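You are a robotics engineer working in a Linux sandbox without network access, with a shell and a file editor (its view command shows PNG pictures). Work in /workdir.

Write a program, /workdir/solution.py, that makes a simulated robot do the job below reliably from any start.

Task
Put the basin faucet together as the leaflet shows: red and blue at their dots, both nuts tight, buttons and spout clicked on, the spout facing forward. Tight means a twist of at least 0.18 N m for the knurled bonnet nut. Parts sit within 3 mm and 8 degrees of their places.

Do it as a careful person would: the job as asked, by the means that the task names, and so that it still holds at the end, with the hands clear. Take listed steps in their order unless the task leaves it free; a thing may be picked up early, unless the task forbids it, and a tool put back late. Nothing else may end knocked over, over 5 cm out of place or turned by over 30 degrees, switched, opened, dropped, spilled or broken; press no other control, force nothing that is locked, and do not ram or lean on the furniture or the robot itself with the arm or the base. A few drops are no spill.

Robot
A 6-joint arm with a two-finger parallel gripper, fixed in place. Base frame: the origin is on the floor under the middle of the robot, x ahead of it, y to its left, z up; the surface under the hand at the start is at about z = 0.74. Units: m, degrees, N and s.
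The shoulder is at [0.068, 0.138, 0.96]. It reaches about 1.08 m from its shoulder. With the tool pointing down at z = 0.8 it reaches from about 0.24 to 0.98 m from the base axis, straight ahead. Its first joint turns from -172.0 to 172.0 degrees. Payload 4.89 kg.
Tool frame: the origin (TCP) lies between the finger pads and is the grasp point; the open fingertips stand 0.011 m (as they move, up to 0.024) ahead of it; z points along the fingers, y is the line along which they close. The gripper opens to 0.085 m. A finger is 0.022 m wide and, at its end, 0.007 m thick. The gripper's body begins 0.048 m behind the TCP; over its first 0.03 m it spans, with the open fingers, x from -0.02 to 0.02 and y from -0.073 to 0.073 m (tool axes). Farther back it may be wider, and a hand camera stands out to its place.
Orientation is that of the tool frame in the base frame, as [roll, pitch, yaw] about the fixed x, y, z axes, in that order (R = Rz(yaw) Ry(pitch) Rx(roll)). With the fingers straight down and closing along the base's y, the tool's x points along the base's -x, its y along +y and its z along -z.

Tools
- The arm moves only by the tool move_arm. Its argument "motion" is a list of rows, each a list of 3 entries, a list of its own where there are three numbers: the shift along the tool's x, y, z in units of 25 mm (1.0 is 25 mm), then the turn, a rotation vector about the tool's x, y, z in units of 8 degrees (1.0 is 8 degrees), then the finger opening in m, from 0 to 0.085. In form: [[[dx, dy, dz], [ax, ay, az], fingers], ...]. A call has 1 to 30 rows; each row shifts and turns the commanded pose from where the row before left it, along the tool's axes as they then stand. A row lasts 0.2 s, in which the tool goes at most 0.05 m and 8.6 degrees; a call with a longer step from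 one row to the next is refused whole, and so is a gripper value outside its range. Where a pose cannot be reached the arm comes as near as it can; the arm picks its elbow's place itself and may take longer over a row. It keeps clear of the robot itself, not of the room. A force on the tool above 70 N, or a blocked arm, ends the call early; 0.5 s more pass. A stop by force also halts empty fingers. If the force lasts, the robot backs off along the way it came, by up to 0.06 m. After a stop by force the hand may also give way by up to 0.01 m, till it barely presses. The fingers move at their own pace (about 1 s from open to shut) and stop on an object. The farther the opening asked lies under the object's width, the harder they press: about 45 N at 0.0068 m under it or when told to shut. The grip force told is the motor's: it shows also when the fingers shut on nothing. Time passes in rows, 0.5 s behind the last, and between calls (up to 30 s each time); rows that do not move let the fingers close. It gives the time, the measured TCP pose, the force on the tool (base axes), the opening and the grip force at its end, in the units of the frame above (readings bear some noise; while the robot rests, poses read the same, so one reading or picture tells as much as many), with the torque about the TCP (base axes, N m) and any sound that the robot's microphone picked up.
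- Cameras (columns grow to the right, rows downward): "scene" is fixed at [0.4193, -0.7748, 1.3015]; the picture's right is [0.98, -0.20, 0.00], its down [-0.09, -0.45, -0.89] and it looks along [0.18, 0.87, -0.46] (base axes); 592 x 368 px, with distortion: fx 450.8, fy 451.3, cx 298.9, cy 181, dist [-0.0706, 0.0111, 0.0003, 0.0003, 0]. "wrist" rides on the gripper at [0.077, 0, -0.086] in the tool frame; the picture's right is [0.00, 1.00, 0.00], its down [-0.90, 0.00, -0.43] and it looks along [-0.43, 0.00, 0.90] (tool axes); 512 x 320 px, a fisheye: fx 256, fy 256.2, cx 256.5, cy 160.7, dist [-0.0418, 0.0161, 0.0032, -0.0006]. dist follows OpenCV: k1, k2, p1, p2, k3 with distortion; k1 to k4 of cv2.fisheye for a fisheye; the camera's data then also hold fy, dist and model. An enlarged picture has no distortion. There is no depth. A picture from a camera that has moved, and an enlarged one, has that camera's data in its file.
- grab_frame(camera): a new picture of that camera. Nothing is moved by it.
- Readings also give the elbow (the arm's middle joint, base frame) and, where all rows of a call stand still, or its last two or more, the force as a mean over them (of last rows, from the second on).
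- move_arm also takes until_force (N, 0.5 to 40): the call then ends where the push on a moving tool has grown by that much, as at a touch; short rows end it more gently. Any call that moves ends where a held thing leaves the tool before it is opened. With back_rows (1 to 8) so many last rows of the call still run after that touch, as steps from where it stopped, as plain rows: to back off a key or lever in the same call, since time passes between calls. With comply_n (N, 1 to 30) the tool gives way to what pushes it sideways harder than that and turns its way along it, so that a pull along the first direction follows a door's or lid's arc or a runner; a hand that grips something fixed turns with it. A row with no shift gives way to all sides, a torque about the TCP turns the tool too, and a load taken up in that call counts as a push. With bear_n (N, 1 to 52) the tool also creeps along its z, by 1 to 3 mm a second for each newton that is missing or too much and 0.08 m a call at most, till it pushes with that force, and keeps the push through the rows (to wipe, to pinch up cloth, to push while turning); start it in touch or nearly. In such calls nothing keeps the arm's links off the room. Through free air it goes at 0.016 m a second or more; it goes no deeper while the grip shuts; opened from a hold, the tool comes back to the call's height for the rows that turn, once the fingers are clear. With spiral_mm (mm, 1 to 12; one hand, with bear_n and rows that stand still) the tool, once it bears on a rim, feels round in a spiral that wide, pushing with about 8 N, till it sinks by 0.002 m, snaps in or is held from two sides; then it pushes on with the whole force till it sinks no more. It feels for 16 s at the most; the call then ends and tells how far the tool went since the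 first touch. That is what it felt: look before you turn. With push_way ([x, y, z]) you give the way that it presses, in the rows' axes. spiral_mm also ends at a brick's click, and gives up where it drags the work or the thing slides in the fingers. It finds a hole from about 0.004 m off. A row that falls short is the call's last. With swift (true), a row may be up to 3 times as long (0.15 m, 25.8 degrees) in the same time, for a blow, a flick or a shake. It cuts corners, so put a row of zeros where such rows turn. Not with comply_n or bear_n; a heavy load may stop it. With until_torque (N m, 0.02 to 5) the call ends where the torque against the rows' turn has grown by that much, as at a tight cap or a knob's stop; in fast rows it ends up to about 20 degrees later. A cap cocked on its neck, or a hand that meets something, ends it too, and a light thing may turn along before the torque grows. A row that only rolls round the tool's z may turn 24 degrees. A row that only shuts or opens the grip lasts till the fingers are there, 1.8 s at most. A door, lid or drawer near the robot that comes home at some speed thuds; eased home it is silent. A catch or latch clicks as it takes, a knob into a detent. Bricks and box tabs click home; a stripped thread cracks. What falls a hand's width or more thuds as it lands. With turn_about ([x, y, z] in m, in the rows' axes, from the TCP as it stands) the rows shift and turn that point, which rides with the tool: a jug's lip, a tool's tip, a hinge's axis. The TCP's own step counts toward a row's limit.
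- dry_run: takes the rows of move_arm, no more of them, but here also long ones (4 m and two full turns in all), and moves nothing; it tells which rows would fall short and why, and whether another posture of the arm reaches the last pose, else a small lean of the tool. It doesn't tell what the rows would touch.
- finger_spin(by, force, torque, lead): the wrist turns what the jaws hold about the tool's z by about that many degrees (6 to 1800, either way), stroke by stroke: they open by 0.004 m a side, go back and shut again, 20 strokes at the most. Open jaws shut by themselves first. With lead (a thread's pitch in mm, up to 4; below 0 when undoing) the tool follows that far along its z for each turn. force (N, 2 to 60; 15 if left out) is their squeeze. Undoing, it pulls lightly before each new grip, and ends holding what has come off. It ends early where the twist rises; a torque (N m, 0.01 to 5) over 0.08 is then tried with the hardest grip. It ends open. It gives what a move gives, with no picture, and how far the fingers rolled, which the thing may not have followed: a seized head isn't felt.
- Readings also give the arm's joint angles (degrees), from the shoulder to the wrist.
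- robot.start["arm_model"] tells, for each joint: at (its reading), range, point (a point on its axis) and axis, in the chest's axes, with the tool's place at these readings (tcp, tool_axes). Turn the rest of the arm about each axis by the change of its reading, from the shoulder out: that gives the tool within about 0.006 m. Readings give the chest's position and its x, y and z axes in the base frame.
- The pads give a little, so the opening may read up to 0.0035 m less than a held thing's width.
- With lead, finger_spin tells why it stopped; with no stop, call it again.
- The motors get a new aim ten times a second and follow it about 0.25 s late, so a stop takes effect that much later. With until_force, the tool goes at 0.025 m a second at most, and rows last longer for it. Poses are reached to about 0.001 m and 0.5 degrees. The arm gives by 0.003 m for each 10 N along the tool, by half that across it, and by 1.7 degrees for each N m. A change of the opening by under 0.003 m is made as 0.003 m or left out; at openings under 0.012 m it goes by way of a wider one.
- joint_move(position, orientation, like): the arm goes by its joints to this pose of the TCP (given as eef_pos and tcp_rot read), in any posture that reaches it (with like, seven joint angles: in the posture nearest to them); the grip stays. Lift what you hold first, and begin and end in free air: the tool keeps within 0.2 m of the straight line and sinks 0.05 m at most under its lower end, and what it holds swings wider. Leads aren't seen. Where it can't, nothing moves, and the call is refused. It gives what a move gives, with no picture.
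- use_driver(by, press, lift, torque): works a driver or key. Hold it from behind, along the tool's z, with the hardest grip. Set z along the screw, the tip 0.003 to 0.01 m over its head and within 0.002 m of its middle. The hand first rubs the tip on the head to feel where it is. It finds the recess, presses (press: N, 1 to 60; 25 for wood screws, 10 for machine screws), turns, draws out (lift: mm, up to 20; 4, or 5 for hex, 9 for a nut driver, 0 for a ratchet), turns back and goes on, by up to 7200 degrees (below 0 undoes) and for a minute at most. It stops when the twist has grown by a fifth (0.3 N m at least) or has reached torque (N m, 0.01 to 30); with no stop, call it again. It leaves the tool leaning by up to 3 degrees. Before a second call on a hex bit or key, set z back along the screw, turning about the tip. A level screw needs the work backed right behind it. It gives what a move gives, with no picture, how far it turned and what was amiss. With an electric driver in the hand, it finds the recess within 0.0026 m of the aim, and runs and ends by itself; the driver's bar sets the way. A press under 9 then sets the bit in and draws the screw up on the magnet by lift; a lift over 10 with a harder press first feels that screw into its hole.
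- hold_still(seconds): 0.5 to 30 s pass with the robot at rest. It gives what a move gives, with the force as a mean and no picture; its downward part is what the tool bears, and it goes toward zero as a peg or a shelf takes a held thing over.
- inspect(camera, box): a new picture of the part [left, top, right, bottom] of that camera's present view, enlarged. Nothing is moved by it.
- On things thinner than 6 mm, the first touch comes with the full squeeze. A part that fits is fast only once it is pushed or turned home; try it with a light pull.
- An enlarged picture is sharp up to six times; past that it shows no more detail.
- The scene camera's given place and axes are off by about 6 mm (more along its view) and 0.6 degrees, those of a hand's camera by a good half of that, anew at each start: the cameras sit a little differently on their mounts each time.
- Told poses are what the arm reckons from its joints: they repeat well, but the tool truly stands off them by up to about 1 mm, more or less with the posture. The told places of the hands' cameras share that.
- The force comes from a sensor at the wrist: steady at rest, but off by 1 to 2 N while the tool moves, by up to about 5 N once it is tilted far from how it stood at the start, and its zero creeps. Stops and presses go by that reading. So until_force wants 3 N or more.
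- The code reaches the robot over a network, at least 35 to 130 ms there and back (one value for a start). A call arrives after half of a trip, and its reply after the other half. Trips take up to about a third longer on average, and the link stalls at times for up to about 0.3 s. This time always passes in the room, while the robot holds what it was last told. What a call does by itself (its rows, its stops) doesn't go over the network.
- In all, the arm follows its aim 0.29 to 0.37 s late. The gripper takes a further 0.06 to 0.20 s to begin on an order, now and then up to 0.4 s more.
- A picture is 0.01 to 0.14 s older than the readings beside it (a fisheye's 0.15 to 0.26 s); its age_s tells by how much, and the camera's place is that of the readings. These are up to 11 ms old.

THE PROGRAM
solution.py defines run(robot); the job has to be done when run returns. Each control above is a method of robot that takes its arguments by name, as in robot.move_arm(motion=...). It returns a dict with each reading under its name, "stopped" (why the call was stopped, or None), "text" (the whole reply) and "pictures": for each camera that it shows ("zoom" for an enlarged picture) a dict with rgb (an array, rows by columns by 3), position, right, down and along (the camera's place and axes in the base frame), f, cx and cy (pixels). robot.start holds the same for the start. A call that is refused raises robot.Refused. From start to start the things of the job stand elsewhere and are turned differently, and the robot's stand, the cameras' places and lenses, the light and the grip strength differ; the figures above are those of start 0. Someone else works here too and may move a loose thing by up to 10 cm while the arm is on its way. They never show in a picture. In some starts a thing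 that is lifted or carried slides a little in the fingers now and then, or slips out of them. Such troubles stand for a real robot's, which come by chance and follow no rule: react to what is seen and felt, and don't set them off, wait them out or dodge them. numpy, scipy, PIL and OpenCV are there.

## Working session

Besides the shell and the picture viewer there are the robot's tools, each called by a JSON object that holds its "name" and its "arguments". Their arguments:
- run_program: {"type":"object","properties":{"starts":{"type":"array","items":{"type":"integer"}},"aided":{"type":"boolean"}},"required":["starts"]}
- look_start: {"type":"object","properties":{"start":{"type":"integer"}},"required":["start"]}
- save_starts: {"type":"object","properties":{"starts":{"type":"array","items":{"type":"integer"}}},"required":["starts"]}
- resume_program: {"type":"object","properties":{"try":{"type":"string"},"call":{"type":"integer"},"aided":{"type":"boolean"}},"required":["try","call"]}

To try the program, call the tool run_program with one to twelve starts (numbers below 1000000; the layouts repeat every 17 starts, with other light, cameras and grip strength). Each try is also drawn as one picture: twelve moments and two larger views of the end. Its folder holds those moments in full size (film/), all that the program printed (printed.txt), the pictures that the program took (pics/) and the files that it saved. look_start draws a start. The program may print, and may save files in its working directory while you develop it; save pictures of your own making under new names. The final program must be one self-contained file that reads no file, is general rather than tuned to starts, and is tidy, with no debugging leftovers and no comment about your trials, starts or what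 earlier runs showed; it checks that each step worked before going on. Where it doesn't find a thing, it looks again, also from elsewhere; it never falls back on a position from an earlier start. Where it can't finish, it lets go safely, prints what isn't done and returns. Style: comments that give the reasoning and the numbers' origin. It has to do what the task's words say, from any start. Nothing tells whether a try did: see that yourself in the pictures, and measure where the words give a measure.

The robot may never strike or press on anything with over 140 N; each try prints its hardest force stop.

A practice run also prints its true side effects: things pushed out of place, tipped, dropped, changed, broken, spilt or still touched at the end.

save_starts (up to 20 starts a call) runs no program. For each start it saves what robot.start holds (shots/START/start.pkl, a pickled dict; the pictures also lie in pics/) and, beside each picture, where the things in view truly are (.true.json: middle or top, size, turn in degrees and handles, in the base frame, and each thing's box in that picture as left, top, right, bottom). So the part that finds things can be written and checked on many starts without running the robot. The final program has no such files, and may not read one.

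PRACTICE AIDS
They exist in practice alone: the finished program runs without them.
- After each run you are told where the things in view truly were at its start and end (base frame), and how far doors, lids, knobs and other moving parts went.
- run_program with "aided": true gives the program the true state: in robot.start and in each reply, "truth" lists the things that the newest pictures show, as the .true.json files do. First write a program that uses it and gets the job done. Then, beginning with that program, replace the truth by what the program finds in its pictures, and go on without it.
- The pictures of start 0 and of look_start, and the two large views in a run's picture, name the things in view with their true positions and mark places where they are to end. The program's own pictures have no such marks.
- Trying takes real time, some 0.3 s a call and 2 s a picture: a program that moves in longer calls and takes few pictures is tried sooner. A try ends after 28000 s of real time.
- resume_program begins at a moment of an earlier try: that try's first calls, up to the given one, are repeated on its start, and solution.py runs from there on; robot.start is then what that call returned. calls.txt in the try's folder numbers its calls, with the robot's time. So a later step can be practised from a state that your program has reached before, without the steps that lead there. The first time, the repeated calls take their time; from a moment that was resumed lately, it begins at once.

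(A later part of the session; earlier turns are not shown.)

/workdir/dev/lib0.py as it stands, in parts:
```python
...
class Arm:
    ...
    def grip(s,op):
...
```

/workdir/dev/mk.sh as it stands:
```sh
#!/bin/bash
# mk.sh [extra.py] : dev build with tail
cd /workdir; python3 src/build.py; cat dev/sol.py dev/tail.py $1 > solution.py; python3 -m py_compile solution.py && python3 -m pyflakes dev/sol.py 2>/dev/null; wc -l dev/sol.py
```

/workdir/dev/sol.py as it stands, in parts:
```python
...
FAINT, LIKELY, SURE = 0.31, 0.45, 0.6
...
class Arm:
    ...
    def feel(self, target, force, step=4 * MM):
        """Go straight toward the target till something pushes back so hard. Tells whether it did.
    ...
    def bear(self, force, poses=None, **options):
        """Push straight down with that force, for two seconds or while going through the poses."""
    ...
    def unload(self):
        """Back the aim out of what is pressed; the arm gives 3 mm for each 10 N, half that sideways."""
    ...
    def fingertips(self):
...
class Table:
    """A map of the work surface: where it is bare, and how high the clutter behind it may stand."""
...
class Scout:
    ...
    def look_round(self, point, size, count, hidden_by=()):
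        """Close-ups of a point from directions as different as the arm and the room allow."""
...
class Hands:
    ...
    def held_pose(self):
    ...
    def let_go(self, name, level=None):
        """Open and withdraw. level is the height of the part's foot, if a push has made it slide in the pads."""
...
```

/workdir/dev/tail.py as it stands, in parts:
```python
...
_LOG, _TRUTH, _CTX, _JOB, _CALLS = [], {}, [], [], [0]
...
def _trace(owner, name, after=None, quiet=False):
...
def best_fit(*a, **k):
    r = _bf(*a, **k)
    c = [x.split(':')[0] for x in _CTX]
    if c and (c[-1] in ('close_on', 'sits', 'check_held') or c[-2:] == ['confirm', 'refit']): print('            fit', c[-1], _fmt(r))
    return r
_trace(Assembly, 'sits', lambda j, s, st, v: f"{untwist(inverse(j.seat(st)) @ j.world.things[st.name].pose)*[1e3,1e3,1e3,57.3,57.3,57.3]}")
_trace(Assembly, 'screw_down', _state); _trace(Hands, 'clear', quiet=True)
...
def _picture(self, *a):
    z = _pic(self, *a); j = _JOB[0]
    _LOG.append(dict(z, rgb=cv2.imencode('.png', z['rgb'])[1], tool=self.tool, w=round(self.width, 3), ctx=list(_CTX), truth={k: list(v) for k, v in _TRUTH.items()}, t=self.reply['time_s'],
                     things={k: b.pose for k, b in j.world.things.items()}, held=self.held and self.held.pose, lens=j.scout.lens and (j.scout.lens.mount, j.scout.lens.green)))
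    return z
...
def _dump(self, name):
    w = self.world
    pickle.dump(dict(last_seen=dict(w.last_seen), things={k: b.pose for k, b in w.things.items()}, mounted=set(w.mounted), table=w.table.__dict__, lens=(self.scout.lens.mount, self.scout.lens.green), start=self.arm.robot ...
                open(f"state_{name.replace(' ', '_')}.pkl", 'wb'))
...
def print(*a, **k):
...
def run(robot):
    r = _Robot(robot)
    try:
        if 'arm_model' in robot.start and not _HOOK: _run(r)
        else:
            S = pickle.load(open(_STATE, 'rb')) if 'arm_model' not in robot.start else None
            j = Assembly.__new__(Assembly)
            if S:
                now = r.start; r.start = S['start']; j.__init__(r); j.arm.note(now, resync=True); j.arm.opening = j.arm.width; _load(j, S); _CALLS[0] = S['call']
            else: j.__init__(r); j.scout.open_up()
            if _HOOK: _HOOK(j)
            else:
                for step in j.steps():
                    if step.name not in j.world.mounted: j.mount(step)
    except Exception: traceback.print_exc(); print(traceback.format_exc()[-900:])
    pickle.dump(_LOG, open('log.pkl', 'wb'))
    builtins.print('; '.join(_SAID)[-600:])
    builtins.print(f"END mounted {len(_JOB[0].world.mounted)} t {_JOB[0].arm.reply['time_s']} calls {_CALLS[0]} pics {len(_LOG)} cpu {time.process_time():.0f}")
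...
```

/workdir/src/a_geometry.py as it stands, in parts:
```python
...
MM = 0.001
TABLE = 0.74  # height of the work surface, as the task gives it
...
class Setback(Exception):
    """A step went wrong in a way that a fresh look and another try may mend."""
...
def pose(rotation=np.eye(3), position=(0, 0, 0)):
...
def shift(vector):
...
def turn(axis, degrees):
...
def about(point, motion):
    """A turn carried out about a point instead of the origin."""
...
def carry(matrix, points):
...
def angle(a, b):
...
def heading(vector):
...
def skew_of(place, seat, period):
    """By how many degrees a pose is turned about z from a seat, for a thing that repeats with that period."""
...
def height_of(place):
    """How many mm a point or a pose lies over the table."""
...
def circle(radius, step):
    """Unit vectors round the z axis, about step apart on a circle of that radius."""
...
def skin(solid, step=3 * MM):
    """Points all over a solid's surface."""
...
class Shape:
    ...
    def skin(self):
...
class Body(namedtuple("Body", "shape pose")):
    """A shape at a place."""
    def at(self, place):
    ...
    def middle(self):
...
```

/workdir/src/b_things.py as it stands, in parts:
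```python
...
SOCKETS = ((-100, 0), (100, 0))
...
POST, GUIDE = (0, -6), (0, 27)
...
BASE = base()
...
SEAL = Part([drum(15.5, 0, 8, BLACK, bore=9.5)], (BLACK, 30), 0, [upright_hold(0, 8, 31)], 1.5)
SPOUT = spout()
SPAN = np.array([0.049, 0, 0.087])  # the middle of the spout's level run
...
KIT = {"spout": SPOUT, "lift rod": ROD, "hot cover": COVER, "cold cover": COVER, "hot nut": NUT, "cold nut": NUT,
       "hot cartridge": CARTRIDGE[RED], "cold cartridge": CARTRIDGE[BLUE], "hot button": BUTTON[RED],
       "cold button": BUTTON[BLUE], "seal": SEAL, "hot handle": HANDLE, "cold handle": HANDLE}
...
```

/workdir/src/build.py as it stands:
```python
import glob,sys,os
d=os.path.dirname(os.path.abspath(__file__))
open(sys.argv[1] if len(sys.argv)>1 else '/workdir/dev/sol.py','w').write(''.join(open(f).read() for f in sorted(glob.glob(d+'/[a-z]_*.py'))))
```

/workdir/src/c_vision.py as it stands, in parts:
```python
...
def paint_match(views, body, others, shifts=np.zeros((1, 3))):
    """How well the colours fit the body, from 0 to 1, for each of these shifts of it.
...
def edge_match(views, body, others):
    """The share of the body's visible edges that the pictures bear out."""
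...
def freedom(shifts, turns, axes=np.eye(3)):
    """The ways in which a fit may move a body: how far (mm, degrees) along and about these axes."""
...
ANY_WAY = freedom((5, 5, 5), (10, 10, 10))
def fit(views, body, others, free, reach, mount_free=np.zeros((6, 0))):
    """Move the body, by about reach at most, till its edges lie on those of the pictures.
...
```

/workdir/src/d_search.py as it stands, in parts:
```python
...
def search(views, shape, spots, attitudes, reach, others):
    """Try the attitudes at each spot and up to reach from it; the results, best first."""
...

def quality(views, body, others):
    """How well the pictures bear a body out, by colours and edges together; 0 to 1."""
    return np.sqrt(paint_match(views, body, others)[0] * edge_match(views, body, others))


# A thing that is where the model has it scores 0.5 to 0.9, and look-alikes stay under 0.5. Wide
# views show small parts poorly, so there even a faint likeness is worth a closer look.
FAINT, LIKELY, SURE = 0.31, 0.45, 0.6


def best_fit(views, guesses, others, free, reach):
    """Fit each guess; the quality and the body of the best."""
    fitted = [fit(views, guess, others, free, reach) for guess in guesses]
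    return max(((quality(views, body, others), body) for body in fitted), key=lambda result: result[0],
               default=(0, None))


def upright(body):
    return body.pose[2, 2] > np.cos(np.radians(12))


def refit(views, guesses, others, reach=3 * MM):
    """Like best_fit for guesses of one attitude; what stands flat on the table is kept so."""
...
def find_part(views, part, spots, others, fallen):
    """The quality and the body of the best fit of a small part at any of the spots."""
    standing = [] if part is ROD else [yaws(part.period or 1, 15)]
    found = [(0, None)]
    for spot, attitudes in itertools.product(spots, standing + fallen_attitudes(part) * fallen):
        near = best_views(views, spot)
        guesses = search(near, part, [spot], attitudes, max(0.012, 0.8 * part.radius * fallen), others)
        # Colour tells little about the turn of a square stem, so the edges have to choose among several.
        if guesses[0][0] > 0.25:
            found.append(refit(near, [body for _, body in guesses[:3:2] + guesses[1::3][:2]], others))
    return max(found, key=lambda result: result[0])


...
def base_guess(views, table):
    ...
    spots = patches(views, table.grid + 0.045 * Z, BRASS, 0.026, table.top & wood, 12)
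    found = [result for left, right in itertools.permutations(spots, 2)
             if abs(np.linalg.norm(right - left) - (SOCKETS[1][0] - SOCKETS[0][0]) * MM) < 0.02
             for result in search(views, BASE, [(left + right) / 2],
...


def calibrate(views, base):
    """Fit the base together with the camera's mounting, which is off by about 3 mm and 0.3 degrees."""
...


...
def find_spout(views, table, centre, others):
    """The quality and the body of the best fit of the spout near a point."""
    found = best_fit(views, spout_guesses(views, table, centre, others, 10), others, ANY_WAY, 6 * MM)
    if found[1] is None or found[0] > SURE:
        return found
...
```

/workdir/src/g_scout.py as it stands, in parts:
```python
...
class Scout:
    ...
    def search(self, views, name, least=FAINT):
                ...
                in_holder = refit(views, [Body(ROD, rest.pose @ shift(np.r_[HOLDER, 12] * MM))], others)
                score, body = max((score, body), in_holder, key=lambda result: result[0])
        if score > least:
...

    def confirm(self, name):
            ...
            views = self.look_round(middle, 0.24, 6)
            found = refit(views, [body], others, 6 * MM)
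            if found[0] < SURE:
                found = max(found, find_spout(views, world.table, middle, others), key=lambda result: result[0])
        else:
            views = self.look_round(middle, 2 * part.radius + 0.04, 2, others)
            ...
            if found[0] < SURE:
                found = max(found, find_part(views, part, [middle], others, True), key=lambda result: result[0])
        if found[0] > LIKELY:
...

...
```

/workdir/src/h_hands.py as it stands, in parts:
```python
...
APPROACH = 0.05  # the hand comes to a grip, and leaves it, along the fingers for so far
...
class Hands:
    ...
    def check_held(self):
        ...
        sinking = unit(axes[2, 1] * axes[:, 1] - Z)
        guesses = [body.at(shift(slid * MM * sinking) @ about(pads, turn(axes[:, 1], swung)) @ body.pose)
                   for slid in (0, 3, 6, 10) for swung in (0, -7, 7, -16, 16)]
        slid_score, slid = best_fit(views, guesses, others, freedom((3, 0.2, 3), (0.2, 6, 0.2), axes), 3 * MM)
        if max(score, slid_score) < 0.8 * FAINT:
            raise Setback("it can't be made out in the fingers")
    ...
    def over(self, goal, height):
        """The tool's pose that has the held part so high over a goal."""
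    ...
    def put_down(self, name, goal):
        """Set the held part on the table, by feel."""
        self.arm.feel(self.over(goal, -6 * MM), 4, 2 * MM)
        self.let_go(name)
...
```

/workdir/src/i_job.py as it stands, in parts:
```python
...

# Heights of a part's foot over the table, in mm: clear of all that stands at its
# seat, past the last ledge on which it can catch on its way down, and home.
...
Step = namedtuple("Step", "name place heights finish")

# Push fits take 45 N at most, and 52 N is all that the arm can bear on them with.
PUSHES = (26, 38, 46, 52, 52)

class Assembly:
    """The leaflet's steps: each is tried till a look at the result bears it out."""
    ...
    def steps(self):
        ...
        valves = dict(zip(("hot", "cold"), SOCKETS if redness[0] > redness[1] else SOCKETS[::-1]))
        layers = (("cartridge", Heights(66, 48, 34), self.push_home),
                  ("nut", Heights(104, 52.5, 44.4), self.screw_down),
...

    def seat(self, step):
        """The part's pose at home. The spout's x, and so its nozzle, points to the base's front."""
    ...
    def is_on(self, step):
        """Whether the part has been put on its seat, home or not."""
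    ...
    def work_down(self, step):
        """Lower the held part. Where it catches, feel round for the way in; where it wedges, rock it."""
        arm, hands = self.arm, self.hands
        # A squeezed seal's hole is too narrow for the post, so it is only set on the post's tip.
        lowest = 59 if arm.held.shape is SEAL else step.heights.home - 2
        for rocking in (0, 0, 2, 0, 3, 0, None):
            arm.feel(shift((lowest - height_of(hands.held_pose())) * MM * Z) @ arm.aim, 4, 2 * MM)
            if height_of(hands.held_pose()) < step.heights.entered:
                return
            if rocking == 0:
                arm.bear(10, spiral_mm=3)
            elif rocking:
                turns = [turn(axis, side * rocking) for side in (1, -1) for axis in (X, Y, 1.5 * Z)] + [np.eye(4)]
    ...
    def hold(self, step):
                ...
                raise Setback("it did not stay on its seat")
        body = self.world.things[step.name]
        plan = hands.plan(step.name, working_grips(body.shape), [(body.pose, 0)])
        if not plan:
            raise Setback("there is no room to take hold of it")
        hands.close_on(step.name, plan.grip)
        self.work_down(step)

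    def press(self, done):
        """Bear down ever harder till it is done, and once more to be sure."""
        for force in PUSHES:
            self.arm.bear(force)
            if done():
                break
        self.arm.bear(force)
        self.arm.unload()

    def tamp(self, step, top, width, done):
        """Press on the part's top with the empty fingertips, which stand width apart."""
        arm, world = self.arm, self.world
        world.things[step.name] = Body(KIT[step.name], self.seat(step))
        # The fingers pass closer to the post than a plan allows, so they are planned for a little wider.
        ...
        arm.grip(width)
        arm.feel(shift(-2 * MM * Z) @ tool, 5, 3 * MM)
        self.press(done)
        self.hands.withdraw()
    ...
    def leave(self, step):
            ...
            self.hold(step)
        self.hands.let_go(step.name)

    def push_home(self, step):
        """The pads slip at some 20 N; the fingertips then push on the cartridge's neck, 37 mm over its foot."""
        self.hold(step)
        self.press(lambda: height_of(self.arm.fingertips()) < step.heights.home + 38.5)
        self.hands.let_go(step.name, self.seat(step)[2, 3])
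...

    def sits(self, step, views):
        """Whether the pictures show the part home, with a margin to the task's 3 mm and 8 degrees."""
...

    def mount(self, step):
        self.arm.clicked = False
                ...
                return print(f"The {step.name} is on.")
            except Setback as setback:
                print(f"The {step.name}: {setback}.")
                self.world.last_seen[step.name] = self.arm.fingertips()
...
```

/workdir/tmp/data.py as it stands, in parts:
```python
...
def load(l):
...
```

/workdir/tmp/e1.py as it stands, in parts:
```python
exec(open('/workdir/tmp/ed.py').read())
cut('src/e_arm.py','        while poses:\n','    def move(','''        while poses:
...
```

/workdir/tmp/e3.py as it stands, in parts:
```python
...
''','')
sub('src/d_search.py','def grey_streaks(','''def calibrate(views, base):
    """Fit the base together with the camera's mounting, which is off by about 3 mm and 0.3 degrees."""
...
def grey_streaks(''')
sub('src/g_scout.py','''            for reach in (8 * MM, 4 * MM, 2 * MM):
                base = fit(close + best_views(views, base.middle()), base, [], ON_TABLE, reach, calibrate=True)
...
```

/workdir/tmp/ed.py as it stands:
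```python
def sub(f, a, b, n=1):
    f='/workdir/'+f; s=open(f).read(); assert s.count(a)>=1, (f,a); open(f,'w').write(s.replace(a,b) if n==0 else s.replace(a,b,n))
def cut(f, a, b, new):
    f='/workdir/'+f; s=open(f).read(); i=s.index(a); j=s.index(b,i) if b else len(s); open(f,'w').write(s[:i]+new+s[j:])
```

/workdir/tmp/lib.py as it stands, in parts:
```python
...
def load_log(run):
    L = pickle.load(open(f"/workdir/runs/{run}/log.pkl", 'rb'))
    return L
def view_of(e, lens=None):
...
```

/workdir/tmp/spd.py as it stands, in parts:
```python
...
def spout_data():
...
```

```bash
cd /workdir && for r in 022_start7 023_start20 023_start19 023_start21 023_start22 023_start23 023_start17 023_start35; do echo "#### $r"; awk '/==== hot cartridge/,/==== hot nut/' runs/$r/printed.txt | grep -E "bear:[2-5]|sits|!!" | cut -c1-170 ; done; python3 - <<'E'
import pickle
S=pickle.load(open('/workdir/runs/025_start186/log.pkl','rb'))
print(S[-1]['truth'].keys()); print([v for k,v in S[-1]['truth'].items() if 'cartridge' in k or 'body' in k or 'base' in k])
E
```

```text
#### 022_start7
            !! move_arm None stopped in row 10: it sank and bears again, or is held from two sides; the commanded pose is now the measured one
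 223.2 #113 p34 bear:26 ->  held@[-99.89   1.69  33.32] F[ 1.  -3.1 23.8] w0.0088 g39.7  
 225.9 #114 p34 bear:38 ->  held@[-99.6    2.21  32.03] F[ 0.4 -3.5 38.7] w0.0088 g39.3  
 228.6 #115 p34 bear:38 ->  held@[-99.63   2.26  32.03] F[ 0.7 -2.9 36.7] w0.0088 g39.5  
            fit sits (0.663,<cartridge [543.84 452.82  64.73] up1.00 yaw-120 err[-1.2 -0.2 -1.3]>)
 248.7 #127 p37 sits:hot cartridge -> True [-0.59 -0.02  0.74  1.28  0.8   1.51]
            !! move_arm None stopped in row 7: the held thing left the tool; the commanded pose is now the measured one
 362.5 #179 p49 bear:26 ->  held@[99.67  2.1  33.02] F[-2.6 -2.8 26.4] w0.0088 g39.6  
 365.1 #180 p49 bear:26 ->  held@[99.61  2.13 33.02] F[-2.3 -2.9 25.4] w0.0088 g39.7  
            fit sits (0.656,<cartridge [714.71 348.52  63.98] up1.00 yaw-122 err[-0.3 -0.5 -2. ]>)
 384.8 #192 p52 sits:cold cartridge -> True [ 0.51  0.22  0.01  1.38 -2.   -0.87]
#### 023_start20
 249.0 #119 p34 bear:26 ->  held@[-99.38   0.4   33.3 ] F[-2.2 -2.8 25.1] w0.0086 g27.9  
 251.7 #120 p34 bear:38 ->  held@[-99.04   0.37  33.21] F[-4.9 -5.7 37.5] w0.0094 g27.7  
 254.4 #121 p34 bear:38 ->  held@[-99.04   0.37  33.21] F[-4.6 -5.4 37.5] w0.0094 g27.9  
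            fit sits (0.661,<cartridge [347.91 682.52  65.3 ] up1.00 yaw85 err[-1.1  0.5 -0.7]>)
 274.0 #133 p37 sits:hot cartridge -> True [ -0.08   0.15   1.3   -0.02   0.21 179.94]
            !! move_arm None stopped in row 10: it sank and bears again, or is held from two sides; the commanded pose is now the measured one
 326.8 #154 p41 bear:26 ->  held@[100.94   1.48  33.51] F[-1.6 -3.1 24.6] w0.0086 g32.3  
 329.5 #155 p41 bear:38 ->  held@[101.15   1.41  33.22] F[-3.8 -5.5 37.4] w0.0086 g32.2  
 332.2 #156 p41 bear:46 ->  held@[101.06   1.32  33.01] F[-5.5 -7.3 46.7] w0.0094 g31.8  
 334.9 #157 p41 bear:46 ->  held@[101.06   1.32  33.01] F[-5.1 -6.8 44.6] w0.0094 g32.2  
            fit sits (0.675,<cartridge [546.97 666.04  65.28] up1.00 yaw84 err[-1.   1.  -0.7]>)
 355.6 #169 p44 sits:cold cartridge -> True [  0.08   0.66   1.29  -1.2   -2.12 179.06]
#### 023_start19
            !! move_arm None stopped in row 10: it sank and bears again, or is held from two sides; the commanded pose is now the measured one
 222.0 #99 p30 bear:26 ->  held@[-99.22   0.34  34.91] F[-6.6 -2.2 23.7] w0.0089 g32.9  
 224.9 #100 p30 bear:38 ->  held@[-99.26   0.62  34.81] F[-7.1 -2.6 37.7] w0.0089 g33.1  
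 227.7 #101 p30 bear:46 ->  held@[-99.37   0.67  34.61] F[-8.  -3.4 44.7] w0.0089 g32.7  
 230.5 #102 p30 bear:52 ->  held@[-99.38   0.75  34.51] F[-9.4 -4.8 51.8] w0.0092 g33.4  
 233.3 #103 p30 bear:52 ->  held@[-99.4    0.84  34.51] F[-9.2 -4.2 51.5] w0.0092 g32.7  
 236.1 #104 p30 bear:52 ->  held@[-99.4    0.84  34.51] F[-9.8 -4.6 51.8] w0.0092 g33.1  
            fit sits (0.676,<cartridge [352.77 477.74  65.52] up1.00 yaw78 err[-0.2  0.7 -0.5]>)
 257.1 #116 p33 sits:hot cartridge -> True [  -0.5     0.01    1.52   -1.07   -1.15 -177.93]
            !! move_arm None stopped in row 10: it sank and bears again, or is held from two sides; the commanded pose is now the measured one
 311.5 #137 p37 bear:26 ->  held@[99.89  0.7  34.61] F[-6.6 -4.9 25.8] w0.0089 g33.6  
 314.3 #138 p37 bear:38 ->  held@[100.11   0.7   34.51] F[-9.6 -6.2 38.8] w0.0089 g33.3  
 317.1 #139 p37 bear:46 ->  held@[100.24   0.71  34.41] F[-11.4  -7.3  44.8] w0.0089 g33.0  
 319.9 #140 p37 bear:52 ->  held@[100.24   0.71  34.31] F[-13.   -8.5  51.5] w0.0089 g33.4  
 322.7 #141 p37 bear:52 ->  held@[100.17   0.59  34.31] F[-12.8  -8.7  51.6] w0.0089 g34.2  
 325.6 #142 p37 bear:52 ->  held@[100.17   0.59  34.21] F[-13.   -8.5  51.9] w0.0089 g33.6  
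            fit sits (0.667,<cartridge [547.09 431.36  65.22] up1.00 yaw-103 err[ 0.1  0.4 -0.8]>)
 346.9 #154 p40 sits:cold cartridge -> True [-0.94 -0.69  1.23 -1.66 -0.05  0.77]
#### 023_start21
            !! move_arm None stopped in row 10: it sank and bears again, or is held from two sides; the commanded pose is now the measured one
 279.0 #144 p45 bear:26 ->  held@[-98.86   1.28  34.33] F[-1.4 -3.4 24.8] w0.0091 g25.4  
 281.7 #145 p45 bear:38 ->  held@[-98.22   2.04  33.64] F[-4.2 -2.9 37. ] w0.0091 g25.6  
 284.4 #146 p45 bear:46 ->  held@[-98.09   2.13  33.55] F[-3.2 -2.9 44.3] w0.0091 g26.0  
 287.0 #147 p45 bear:52 ->  held@[-98.14   2.32  33.45] F[-4.5 -4.3 52.2] w0.0091 g25.2  
 289.7 #148 p45 bear:52 ->  held@[-98.14   2.21  33.44] F[-4.4 -4.1 52.2] w0.0091 g25.6  
 292.4 #149 p45 bear:52 ->  held@[-98.06   2.31  33.45] F[-4.5 -4.3 52.4] w0.0091 g25.6  
            fit sits (0.666,<cartridge [495.05 595.42  65.81] up1.00 yaw78 err[ 0.1 -0.6 -0.2]>)
 312.2 #161 p48 sits:hot cartridge -> True [  -0.69    0.71    1.83   -3.8     0.43 -177.98]
            !! move_arm None stopped in row 10: it sank and bears again, or is held from two sides; the commanded pose is now the measured one
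 361.3 #182 p52 bear:26 ->  held@[101.77   1.41  35.51] F[-7.1 -7.3 25.4] w0.0091 g21.7  
 364.0 #183 p52 bear:38 ->  held@[102.07   1.12  33.81] F[-10.4  -9.1  38. ] w0.0091 g22.3  
 366.7 #184 p52 bear:46 ->  held@[102.07   1.23  33.71] F[-13.  -10.3  46.5] w0.0091 g22.8  
 369.3 #185 p52 bear:52 ->  held@[102.08   1.21  33.61] F[-13.6 -10.9  50.4] w0.0091 g22.6  
 372.0 #186 p52 bear:52 ->  held@[102.08   1.21  33.61] F[-14.1 -11.4  52. ] w0.0091 g21.8  
 374.7 #187 p52 bear:52 ->  held@[102.08   1.21  33.61] F[-13.8 -11.3  52. ] w0.0091 g22.6  
            fit sits (0.665,<cartridge [689.09 547.29  66.01] up1.00 yaw-105 err[-0.9  0.3  0. ]>)
 394.2 #199 p55 sits:cold cartridge -> True [-0.26 -1.02  2.05 -2.91 -1.4  -0.17]
#### 023_start22
            !! move_arm None stopped in row 10: it sank and bears again, or is held from two sides; the commanded pose is now the measured one
 205.7 #101 p30 bear:26 ->  held@[-101.7     0.49   35.01] F[-3.  -0.5 24.8] w0.0088 g32.5  
 208.4 #102 p30 bear:38 ->  held@[-99.43   0.92  33.32] F[ 0.  -0.8 36.2] w0.0092 g32.6  
 211.0 #103 p30 bear:38 ->  held@[-99.37   0.84  33.22] F[-0.8 -0.7 38.1] w0.0092 g32.2  
            fit sits (0.686,<cartridge [667.22 298.1   65.42] up1.00 yaw-128 err[ 0.2  0.1 -0.6]>)
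 230.7 #115 p33 sits:hot cartridge -> True [-0.4   0.42  1.42  0.36  0.71  0.47]
            !! move_arm None stopped in row 10: it sank and bears again, or is held from two sides; the commanded pose is now the measured one
 280.6 #137 p37 bear:26 ->  held@[101.04   0.56  33.73] F[-1.3  0.7 24.7] w0.0088 g32.4  
 283.3 #138 p37 bear:38 ->  held@[101.91   0.74  32.53] F[-3.   0.4 36.6] w0.0092 g32.8  
 285.9 #139 p37 bear:38 ->  held@[101.85   0.82  32.53] F[-2.9  0.6 36.5] w0.0092 g32.4  
            fit sits (0.699,<cartridge [823.28 173.24  65.05] up1.00 yaw-129 err[-0.7  0.2 -0.9]>)
 304.9 #151 p40 sits:cold cartridge -> True [-0.08  0.17  1.05  0.16  0.3   0.06]
#### 023_start23
 217.7 #108 p33 bear:26 ->  held@[-99.52   0.2   35.  ] F[-3.1 -4.3 25.6] w0.0088 g34.1  
 220.4 #109 p33 bear:38 ->  held@[-99.6    0.42  34.91] F[-4.2 -7.7 38.4] w0.0088 g33.2  
 223.1 #110 p33 bear:46 ->  held@[-99.79   0.62  34.71] F[-4.9 -8.7 44.9] w0.0088 g33.4  
 225.9 #111 p33 bear:52 ->  held@[-99.77   0.93  34.51] F[ -5.8 -10.6  51.4] w0.0088 g33.4  
 228.6 #112 p33 bear:52 ->  held@[-99.77   0.93  34.51] F[ -5.6 -10.9  51.1] w0.0088 g33.8  
 231.3 #113 p33 bear:52 ->  held@[-99.77   0.93  34.51] F[ -5.6 -10.9  51.1] w0.0088 g33.6  
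            fit sits (0.651,<cartridge [174.91 662.37  65.14] up1.00 yaw93 err[-1.1  0.4 -0.9]>)
 251.2 #125 p36 sits:hot cartridge -> True [  -0.83   -0.38    1.15   -0.87   -0.93 -179.26]
            !! move_arm None stopped in row 10: it sank and bears again, or is held from two sides; the commanded pose is now the measured one
 299.4 #146 p40 bear:26 ->  held@[100.11  -0.13  34.64] F[-3.9 -1.6 23.4] w0.0088 g32.9  
 302.1 #147 p40 bear:38 ->  held@[101.47   0.53  34.55] F[-2.3 -2.6 38.5] w0.0092 g33.5  
 304.8 #148 p40 bear:46 ->  held@[101.68   0.73  34.45] F[-3.9 -1.9 45.8] w0.0092 g33.8  
 307.6 #149 p40 bear:52 ->  held@[101.9    0.93  34.46] F[-5.  -2.7 51.8] w0.0092 g33.2  
 310.4 #150 p40 bear:52 ->  held@[101.9    0.93  34.36] F[-5.  -2.4 51.8] w0.0092 g34.0  
 313.1 #151 p40 bear:52 ->  held@[101.9    0.82  34.35] F[-5.1 -2.7 51.9] w0.0092 g33.9  
            fit sits (0.647,<cartridge [374.73 669.35  65.48] up1.00 yaw-86 err[-1.3  0.4 -0.5]>)
 333.2 #163 p43 sits:cold cartridge -> True [-0.34 -0.63  1.48 -0.95  0.94  1.64]
#### 023_start17
            !! move_arm None stopped in row 10: it sank and bears again, or is held from two sides; the commanded pose is now the measured one
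 218.5 #105 p32 bear:26 ->  held@[-100.27    1.45   34.03] F[-0.4 -1.1 27. ] w0.0092 g30.2  
 221.2 #106 p32 bear:38 ->  held@[-100.25    1.94   32.23] F[-2.1 -1.9 38.2] w0.0092 g31.0  
 223.9 #107 p32 bear:38 ->  held@[-100.25    1.83   32.22] F[-1.6 -1.5 35.9] w0.0092 g30.9  
            fit sits (0.656,<cartridge [633.75 308.79  64.77] up1.00 yaw-167 err[-0.3  0.8 -1.2]>)
 244.0 #119 p35 sits:hot cartridge -> True [-0.35  0.01  0.77 -0.78  1.    1.  ]
 301.5 #140 p39 bear:26 ->  held@[101.01  -0.3   31.63] F[-0.5  1.6 25.6] w0.0088 g31.3  
 304.2 #141 p39 bear:38 ->  held@[101.12  -0.19  30.53] F[-3.8  1.5 37.1] w0.0088 g30.5  
 306.9 #142 p39 bear:38 ->  held@[101.22  -0.21  30.53] F[-3.6  1.7 37.2] w0.0088 g30.8  
            fit sits (0.663,<cartridge [673.79 113.02  64.92] up1.00 yaw-167 err[-0.2  1.  -1.1]>)
 327.4 #154 p42 sits:cold cartridge -> True [-0.18 -0.17  0.93 -0.79  0.84  1.83]
#### 023_start35
 211.9 #100 p30 bear:26 ->  held@[-99.36   0.32  33.9 ] F[-5.4  0.8 26.9] w0.0087 g22.9  
 214.7 #101 p30 bear:38 ->  held@[-99.41   0.59  33.7 ] F[-7.4 -1.4 36.9] w0.0087 g22.6  
 217.4 #102 p30 bear:46 ->  held@[-99.4    0.68  33.5 ] F[-9.  -3.3 44.8] w0.0087 g22.7  
 220.2 #103 p30 bear:52 ->  held@[-99.38   0.7   33.4 ] F[-11.5  -2.4  52.7] w0.0087 g23.2  
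 223.0 #104 p30 bear:52 ->  held@[-99.38   0.7   33.4 ] F[-11.4  -2.3  50.6] w0.0087 g22.7  
            fit sits (0.683,<cartridge [458.77 621.95  64.63] up1.00 yaw-103 err[-0.2 -0.  -1.4]>)
 242.5 #116 p33 sits:hot cartridge -> True [-0.74  0.38  0.63 -0.42  0.79 -0.65]
 299.4 #137 p37 bear:26 ->  held@[100.48   0.52  33.5 ] F[ 0.6 -2.  24.6] w0.0087 g21.4  
 302.2 #138 p37 bear:38 ->  held@[100.74   0.56  33.2 ] F[-2.  -4.  37.3] w0.0087 g21.8  
 305.0 #139 p37 bear:46 ->  held@[100.83   0.58  33.1 ] F[-4.  -5.3 46.4] w0.0087 g21.8  
 307.7 #140 p37 bear:46 ->  held@[100.83   0.58  33.1 ] F[-3.9 -5.3 46.3] w0.0087 g22.0  
            fit sits (0.686,<cartridge [653.86 580.78  64.96] up1.00 yaw-103 err[-0.1  0.8 -1. ]>)
 327.8 #152 p40 sits:cold cartridge -> True [-0.65 -0.19  0.96 -0.35  0.1  -0.52]
dict_keys(['red valve cartridge', 'chrome valve cover', 'cross handle', 'blue valve cartridge', 'black spout seal', 'drain lift rod', 'knurled bonnet nut', 'red index button', 'blue index button', 'faucet spout', 'spout rest', 'leaflet', 'baking soda box'])
[[{'name': 'red valve cartridge', 'centre': [0.858, 0.47, 0.77], 'size': [0.02, 0.02, 0.061], 'yaw': 137.0, 'tilt': 0, 'foot_top_z': [0.74, 0.801]}], [{'name': 'blue valve cartridge', 'centre': [0.559, 0.681, 0.77], 'size': [0.02, 0.02, 0.061], 'yaw': -113.0, 'tilt': 0, 'foot_top_z': [0.74, 0.801]}]]
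```

```bash
cd /workdir && cp -r src src_v2 && python3 - <<'E'
exec(open('/workdir/tmp/ed.py').read())
# A
cut('src/d_search.py','def quality(','# A thing that is where','''def quality(views, body, others):
    """How well the pictures bear a body out, by colours and edges together; 0 to 1.

    A pose that lies deeper in the table than a fit can err counts for less.
    """
    sunk = TABLE - body.skin()[::5, 2].min()
    likeness = np.sqrt(paint_match(views, body, others)[0] * edge_match(views, body, others))
    return likeness * np.interp(sunk, (3 * MM, 20 * MM), (1, 0))


''')
sub('src/d_search.py','if found[1] is None or found[0] > SURE:','if found[1] is None:')
sub('src/g_scout.py','''            found = refit(views, [body], others, 6 * MM)
            if found[0] < SURE:
                found = max(found, find_spout(views, world.table, middle, others), key=lambda result: result[0])
''','''            # Its two ends look so much alike that even a good fit may have them swapped.
            found = best_of([refit(views, [body], others, 6 * MM), find_spout(views, world.table, middle, others)])
''')
sub('src/g_scout.py','found = max(found, find_part(views, part, [middle], others, True), key=lambda result: result[0])','found = best_of([found, find_part(views, part, [middle], others, True)])')
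sub('src/g_scout.py','score, body = max((score, body), in_holder, key=lambda result: result[0])','score, body = best_of([(score, body), in_holder])')
cut('src/d_search.py','def best_fit(','def upright(','''def best_of(results):
    """The best among pairs of a quality and a body."""
    return max(results, key=lambda result: result[0], default=(0, None))


def best_fit(views, guesses, others, free, reach):
    """Fit each guess; the quality and the body of the best."""
    fitted = [fit(views, guess, others, free, reach) for guess in guesses]
    return best_of((quality(views, body, others), body) for body in fitted)


''')
sub('src/d_search.py','    found = [(0, None)]\n    for spot, attitudes','    found = []\n    for spot, attitudes')
sub('src/d_search.py','    return max(found, key=lambda result: result[0])\n','    return best_of(found)\n')
cut('src/d_search.py','    found = [result for left, right in','def calibrate','''    return best_of(result for left, right in itertools.permutations(spots, 2)
                   if abs(np.linalg.norm(right - left) - (SOCKETS[1][0] - SOCKETS[0][0]) * MM) < 0.02
                   for result in search(views, BASE, [(left + right) / 2],
                                        [turn(Z, heading(right - left) + more) for more in (-3, 0, 3)], 0.012, []))


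''')
# B
cut('src/h_hands.py','        guesses = [body.at(shift(slid * MM','        if max(score, slid_score)','''        # What hangs plumb and balanced between the pads can only slide straight down.
        plumb = self.grip.working and shape is not SPOUT
        free = freedom((0.3, 0, 3), (0, 0, 0), axes) if plumb else freedom((3, 0.2, 3), (0.2, 6, 0.2), axes)
        guesses = [body.at(shift(slid * MM * sinking) @ about(pads, turn(axes[:, 1], swung)) @ body.pose)
                   for slid in (0, 3, 6, 10) for swung in ((0,) if plumb else (0, -7, 7, -16, 16))]
        slid_score, slid = best_fit(views, guesses, others, free, 3 * MM)
''')
sub('src/h_hands.py','self.arm.feel(self.over(goal, -6 * MM), 4, 2 * MM)','self.arm.feel(self.over(goal, -APPROACH), 4, 2 * MM)')
E
cat > tmp/t1.py <<'E'
exec(open('/workdir/tmp/lib.py').read()); exec(open('/workdir/tmp/spd.py').read())
for r in spout_data():
    t=Table.__new__(Table); t.__dict__=r['table']; b=Body(SPOUT,r['things']['spout']); t0=time.time()
    a=refit(r['V'],[b],r['others'],6*MM); f=find_spout(r['V'],t,b.middle(),r['others'])
    fl=b.at(b.pose@about(SPAN,turn(Z,180))); c=refit(r['V'],[fl],r['others'],6*MM)
    e=lambda b:((carry(b.pose,np.array([0.0485,0,0.052]))-r['truth']['centre'])*1e3).round(1)
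    print(r['name'],f"{a[0]:.2f} {f[0]:.2f} flipped {c[0]:.2f}",e(a[1]),e(f[1]),f"low {(a[1].skin()[:,2].min()-TABLE)*1e3:.1f} {time.time()-t0:.0f}s",flush=True)
E
python3 tmp/t1.py
```

```text
170 0.75 0.75 flipped 0.55 [-0.   0.3 -0.1] [-0.   0.3 -0.1] low -0.7 11s
171 0.80 0.80 flipped 0.25 [ 1.2 -2.  -1.4] [ 1.2 -2.  -1.4] low -0.9 19s
172 0.77 0.77 flipped 0.50 [-0.9 -0.4 -0.7] [-0.9 -0.4 -0.7] low -0.5 23s
173 0.73 0.73 flipped 0.00 [ 0.1 -0.1  0.6] [ 0.1 -0.1  0.6] low 0.3 13s
174 0.76 0.76 flipped 0.46 [ 0.3  0.9 -0.9] [ 0.3  0.9 -0.9] low -0.7 21s
175 0.78 0.78 flipped 0.51 [ 0.5  0.  -0.5] [ 0.5  0.  -0.5] low -0.8 23s
176 0.72 0.72 flipped 0.00 [-0.1  0.6 -0.6] [-0.1  0.6 -0.6] low -1.3 19s
177 0.77 0.77 flipped 0.49 [ 1.5 -0.6 -0.4] [ 1.4 -0.6 -0.4] low -0.8 23s
178 0.75 0.75 flipped 0.53 [ 0.  -1.3 -1. ] [ 0.  -1.4 -1. ] low -0.7 23s
179 0.75 0.75 flipped 0.52 [ 1.4  0.6 -1.8] [ 1.4  0.6 -1.8] low -1.9 22s
180 0.73 0.73 flipped 0.41 [ 0.5 -0.6 -1. ] [ 0.5 -0.7 -0.9] low -1.8 23s
181 0.73 0.73 flipped 0.42 [-0.3 -1.  -1.2] [-0.2 -1.1 -1.1] low -1.4 20s
182 0.78 0.78 flipped 0.42 [-1.   0.4 -1.8] [-1.   0.4 -1.8] low -1.0 22s
183 0.73 0.73 flipped 0.00 [ 1.1 -0.1 -0.3] [ 1.1 -0.1 -0.3] low -1.3 15s
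184 0.79 0.79 flipped 0.49 [ 0.9 -1.3 -0.8] [ 0.9 -1.3 -0.8] low -0.7 24s
185 0.79 0.79 flipped 0.48 [ 1.8 -0.3 -1.7] [ 1.8 -0.3 -1.7] low -1.1 21s
186 0.78 0.78 flipped 0.44 [ 0.3 -0.9 -1. ] [ 0.3 -0.9 -1. ] low -0.3 25s
```

```bash
cd /workdir && python3 - <<'E'
exec(open('/workdir/tmp/ed.py').read())
f='src/i_job.py'
cut(f,'# Heights of a part','Step = ','''# Heights of a part's foot over the table, in mm: clear of all that stands at its seat, past
# the last ledge on which it can catch on its way down, the most that passes for home, and home.
Heights = namedtuple("Heights", "clear entered passable home")
''')
cut(f,'# Push fits take','class Assembly','''# Push fits take 45 N at most, and 52 N is all that the arm can bear on them with. The
# arm is a spring that lets fly when a fit gives way, so the push grows in small steps.
PUSHES = (12, 19, 26, 33, 40, 46, 52, 52)


''')
cut(f,'        layers = ((','    def seat(','''        layers = (("cartridge", Heights(66, 48, 37.2, 35), self.push_home),
                  ("nut", Heights(104, 52.5, 45.8, 44.4), self.screw_down),
                  ("cover", Heights(104, 32.5, 32, 30), self.leave),
                  ("handle", Heights(104, 75.5, 74.5, 72.8), self.leave),
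                  ("button", Heights(106, 93, 92, 90), self.click_on))
        return [*(Step(f"{side} {kind}", socket, heights, finish)
                  for kind, heights, finish in layers for side, socket in valves.items()),
                Step("seal", POST, Heights(72, 62, 36.5, 34.5), self.push_over),
                Step("spout", POST, Heights(72, 50, 45, 42.5), self.swing_and_click),
                Step("lift rod", GUIDE, Heights(66, 38, 34.5, 32), self.leave)]

''')
cut(f,'        # A squeezed seal','            if rocking == 0','''        for rocking in (0, 0, 2, 0, 3, 0, None):
            way = max(height_of(hands.held_pose()) - step.heights.home + 6, 3)
            if not arm.feel(shift(-way * MM * Z) @ arm.aim, 4, 2 * MM):
                raise Setback("it finds nothing to rest on")
            if height_of(hands.held_pose()) < step.heights.entered:
                return
''')
sub(f,'''        arm, hands = self.arm, self.hands
        for rocking in''','''        arm, hands = self.arm, self.hands
        if arm.held.shape is SEAL:
            # Its hole is squeezed too narrow for the post, so it is only set on the post's tip, 59 mm up.
            arm.feel(shift((59 - height_of(hands.held_pose())) * MM * Z) @ arm.aim, 4, 2 * MM)
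            return
        for rocking in''')
cut(f,'    def press(','    def tamp(','''    def press(self, done):
        """Bear down ever harder till it is done, and a step harder to be sure."""
        arm, width, sure = self.arm, self.arm.width, False
        for force in PUSHES:
            arm.bear(force)
            if "passed its limit" in str(arm.reply["stopped"]) or arm.width > width + 1.4 * MM:
                raise Setback("the fingers are slipping off it")
            if sure:
                break
            sure = done()
        arm.unload()

''')
sub(f,'''        arm.feel(shift(-2 * MM * Z) @ tool, 5, 3 * MM)
''','''        if not arm.feel(shift(-4 * MM * Z) @ tool, 5, 2 * MM):
            raise Setback("the fingertips do not feel it")
''')
sub(f,'step.heights.home + 38.5','step.heights.home + 37.5')
sub(f,'''            self.hands.let_go(step.name)
        self.tamp(step, 8, 0.021, lambda: height_of(arm.fingertips()) < step.heights.home + 9)''','''            self.hands.let_go(step.name)
        # The fingertips would skid off a cocked seal.
        if not (self.inspect(step) > LIKELY and self.is_on(step)):
            raise Setback("it lies askew on the post")
        self.tamp(step, 8, 0.021, lambda: height_of(arm.fingertips()) < step.heights.home + 10)''')
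cut(f,'    def sits(','    def mount(','''    def inspect(self, step):
        """Look at a part on its seat from three sides and note how it lies. Returns the quality of that."""
        world, seat, others = self.world, self.seat(step), self.world.others(step.name)
        body, part = world.things[step.name], KIT[step.name]
        views = self.scout.look_round(body.middle(), 2 * part.radius + 0.04, 3, others)
        level = seat @ turn(Z, skew_of(body.pose, seat, part.period))
        guesses = [body, *(body.at(shift(high * MM * Z) @ level) for high in (0, 2, 5, 9, 14, 19, 24))]
        score, body = best_fit(views, guesses, others, freedom((1, 1, 3), (3, 3, 10)), 3 * MM)
        if score < SURE and part is not SPOUT:
            tilts = [turn(axis, degrees) for axis in circle(1, 1) for degrees in (15, 35)]
            guesses = [body.at(shift(high * MM * Z) @ level @ tilt) for high in (5, 12, 19, 26) for tilt in tilts]
            score, body = best_of([(score, body), best_fit(views, guesses, others, ANY_WAY, 4 * MM)])
        world.things[step.name] = body
        return score

    def check(self, step):
        """Make sure that the part is home, with a margin to the task's 3 mm and 8 degrees."""
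        score, seat, period = self.inspect(step), self.seat(step), KIT[step.name].period
        place = self.world.things[step.name].pose
        if (score < FAINT or np.linalg.norm((place - seat)[:2, 3]) > 2.5 * MM or height_of(place) > step.heights.passable
                or angle(place[:3, 2], Z) > 6 or abs(skew_of(place, seat, period)) > 6):
            raise Setback("it does not sit right")

''')
sub(f,'''            except Setback as setback:
''','''            except (Setback, self.arm.robot.Refused) as setback:
''')
sub('dev/tail.py',"""_trace(Assembly, 'sits', lambda j, s, st, v:""","""_trace(Assembly, 'inspect', lambda j, s, st:""")
sub('dev/tail.py',"('close_on', 'sits', 'check_held')","('close_on', 'inspect', 'check_held')")
sub('dev/tail.py',"cv2.imencode('.png', z['rgb'])[1]","cv2.imencode('.png', z['rgb'], [cv2.IMWRITE_PNG_COMPRESSION, 3])[1]")
sub('dev/tail.py',"    pickle.dump(_LOG, open('log.pkl', 'wb'))\n","    for i in range(0, len(_LOG), 80): pickle.dump(_LOG[i:i+80], open(f'log{i//80}.pkl', 'wb'))\n")
sub('dev/tail.py',"table=w.table.__dict__,","table={k: (v.astype(np.float32) if v.dtype == float else v) for k, v in w.table.__dict__.items()},")
sub('tmp/lib.py','''    L = pickle.load(open(f"/workdir/runs/{run}/log.pkl", 'rb'))
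''','''    import glob
    L = [e for f in sorted(glob.glob(f"/workdir/runs/{run}/log*.pkl")) for e in pickle.load(open(f, 'rb'))]
''')
E
grep -h "fit sits" runs/02[23]*/printed.txt | sed 's/.*fit sits (\([0-9.]*\),<\([a-z]*\).*/\2 \1/' | sort | awk '{a[$1]=a[$1]" "$2} END{for(k in a) print k, a[k]}'; grep -n "def is_on" -A6 src/i_job.py
```

```text
rod  0.804 0.822
nut  0.726 0.729 0.742 0.778 0.778 0.786 0.804 0.806 0.816 0.821 0.821 0.822 0.835 0.837 0.844 0.871
cartridge  0.639 0.642 0.645 0.647 0.651 0.656 0.656 0.658 0.66 0.661 0.663 0.663 0.665 0.666 0.667 0.672 0.675 0.676 0.683 0.686 0.686 0.699
spout  0.662 0.668 0.668 0.67 0.671 0.674 0.703 0.704 0.713
seal  0.0898 0.0986 0.42 0.425 0.791 0.85 0.857 0.865 0.866 0.872 0.878 0.884 0.894
handle  0.654 0.661 0.667 0.689 0.697 0.705 0.705 0.72 0.731 0.742 0.759 0.774 0.786
cover  0.67 0.706 0.719 0.721 0.725 0.73 0.731 0.735 0.739 0.743 0.746 0.757 0.761 0.799
button  0.74 0.76 0.777 0.79 0.798 0.799 0.804 0.804 0.819 0.826 0.836 0.869 0.914
56:    def is_on(self, step):
57-        """Whether the part has been put on its seat, home or not."""
58-        place = self.world.things[step.name].pose
59-        return (np.linalg.norm((place - self.seat(step))[:2, 3]) < 5 * MM and place[2, 2] > 0.9
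60-                and height_of(place) < step.heights.clear - 6)
61-
62-    def bring(self, step):
```

```bash
cd /workdir && python3 - <<'E'
exec(open('/workdir/tmp/ed.py').read())
f='src/i_job.py'
cut(f,'''        place = self.world.things[step.name].pose
        return (np.linalg.norm((place - self.seat''','    def bring','''        body = self.world.things[step.name]
        return (np.linalg.norm((body.pose - self.seat(step))[:2, 3]) < 4 * MM and upright(body)
                and height_of(body.pose) < step.heights.clear - 6)

''')
sub(f,'if (score < FAINT or np','if (score < LIKELY or np')
E
dev/mk.sh
```

```text
1880 dev/sol.py
```

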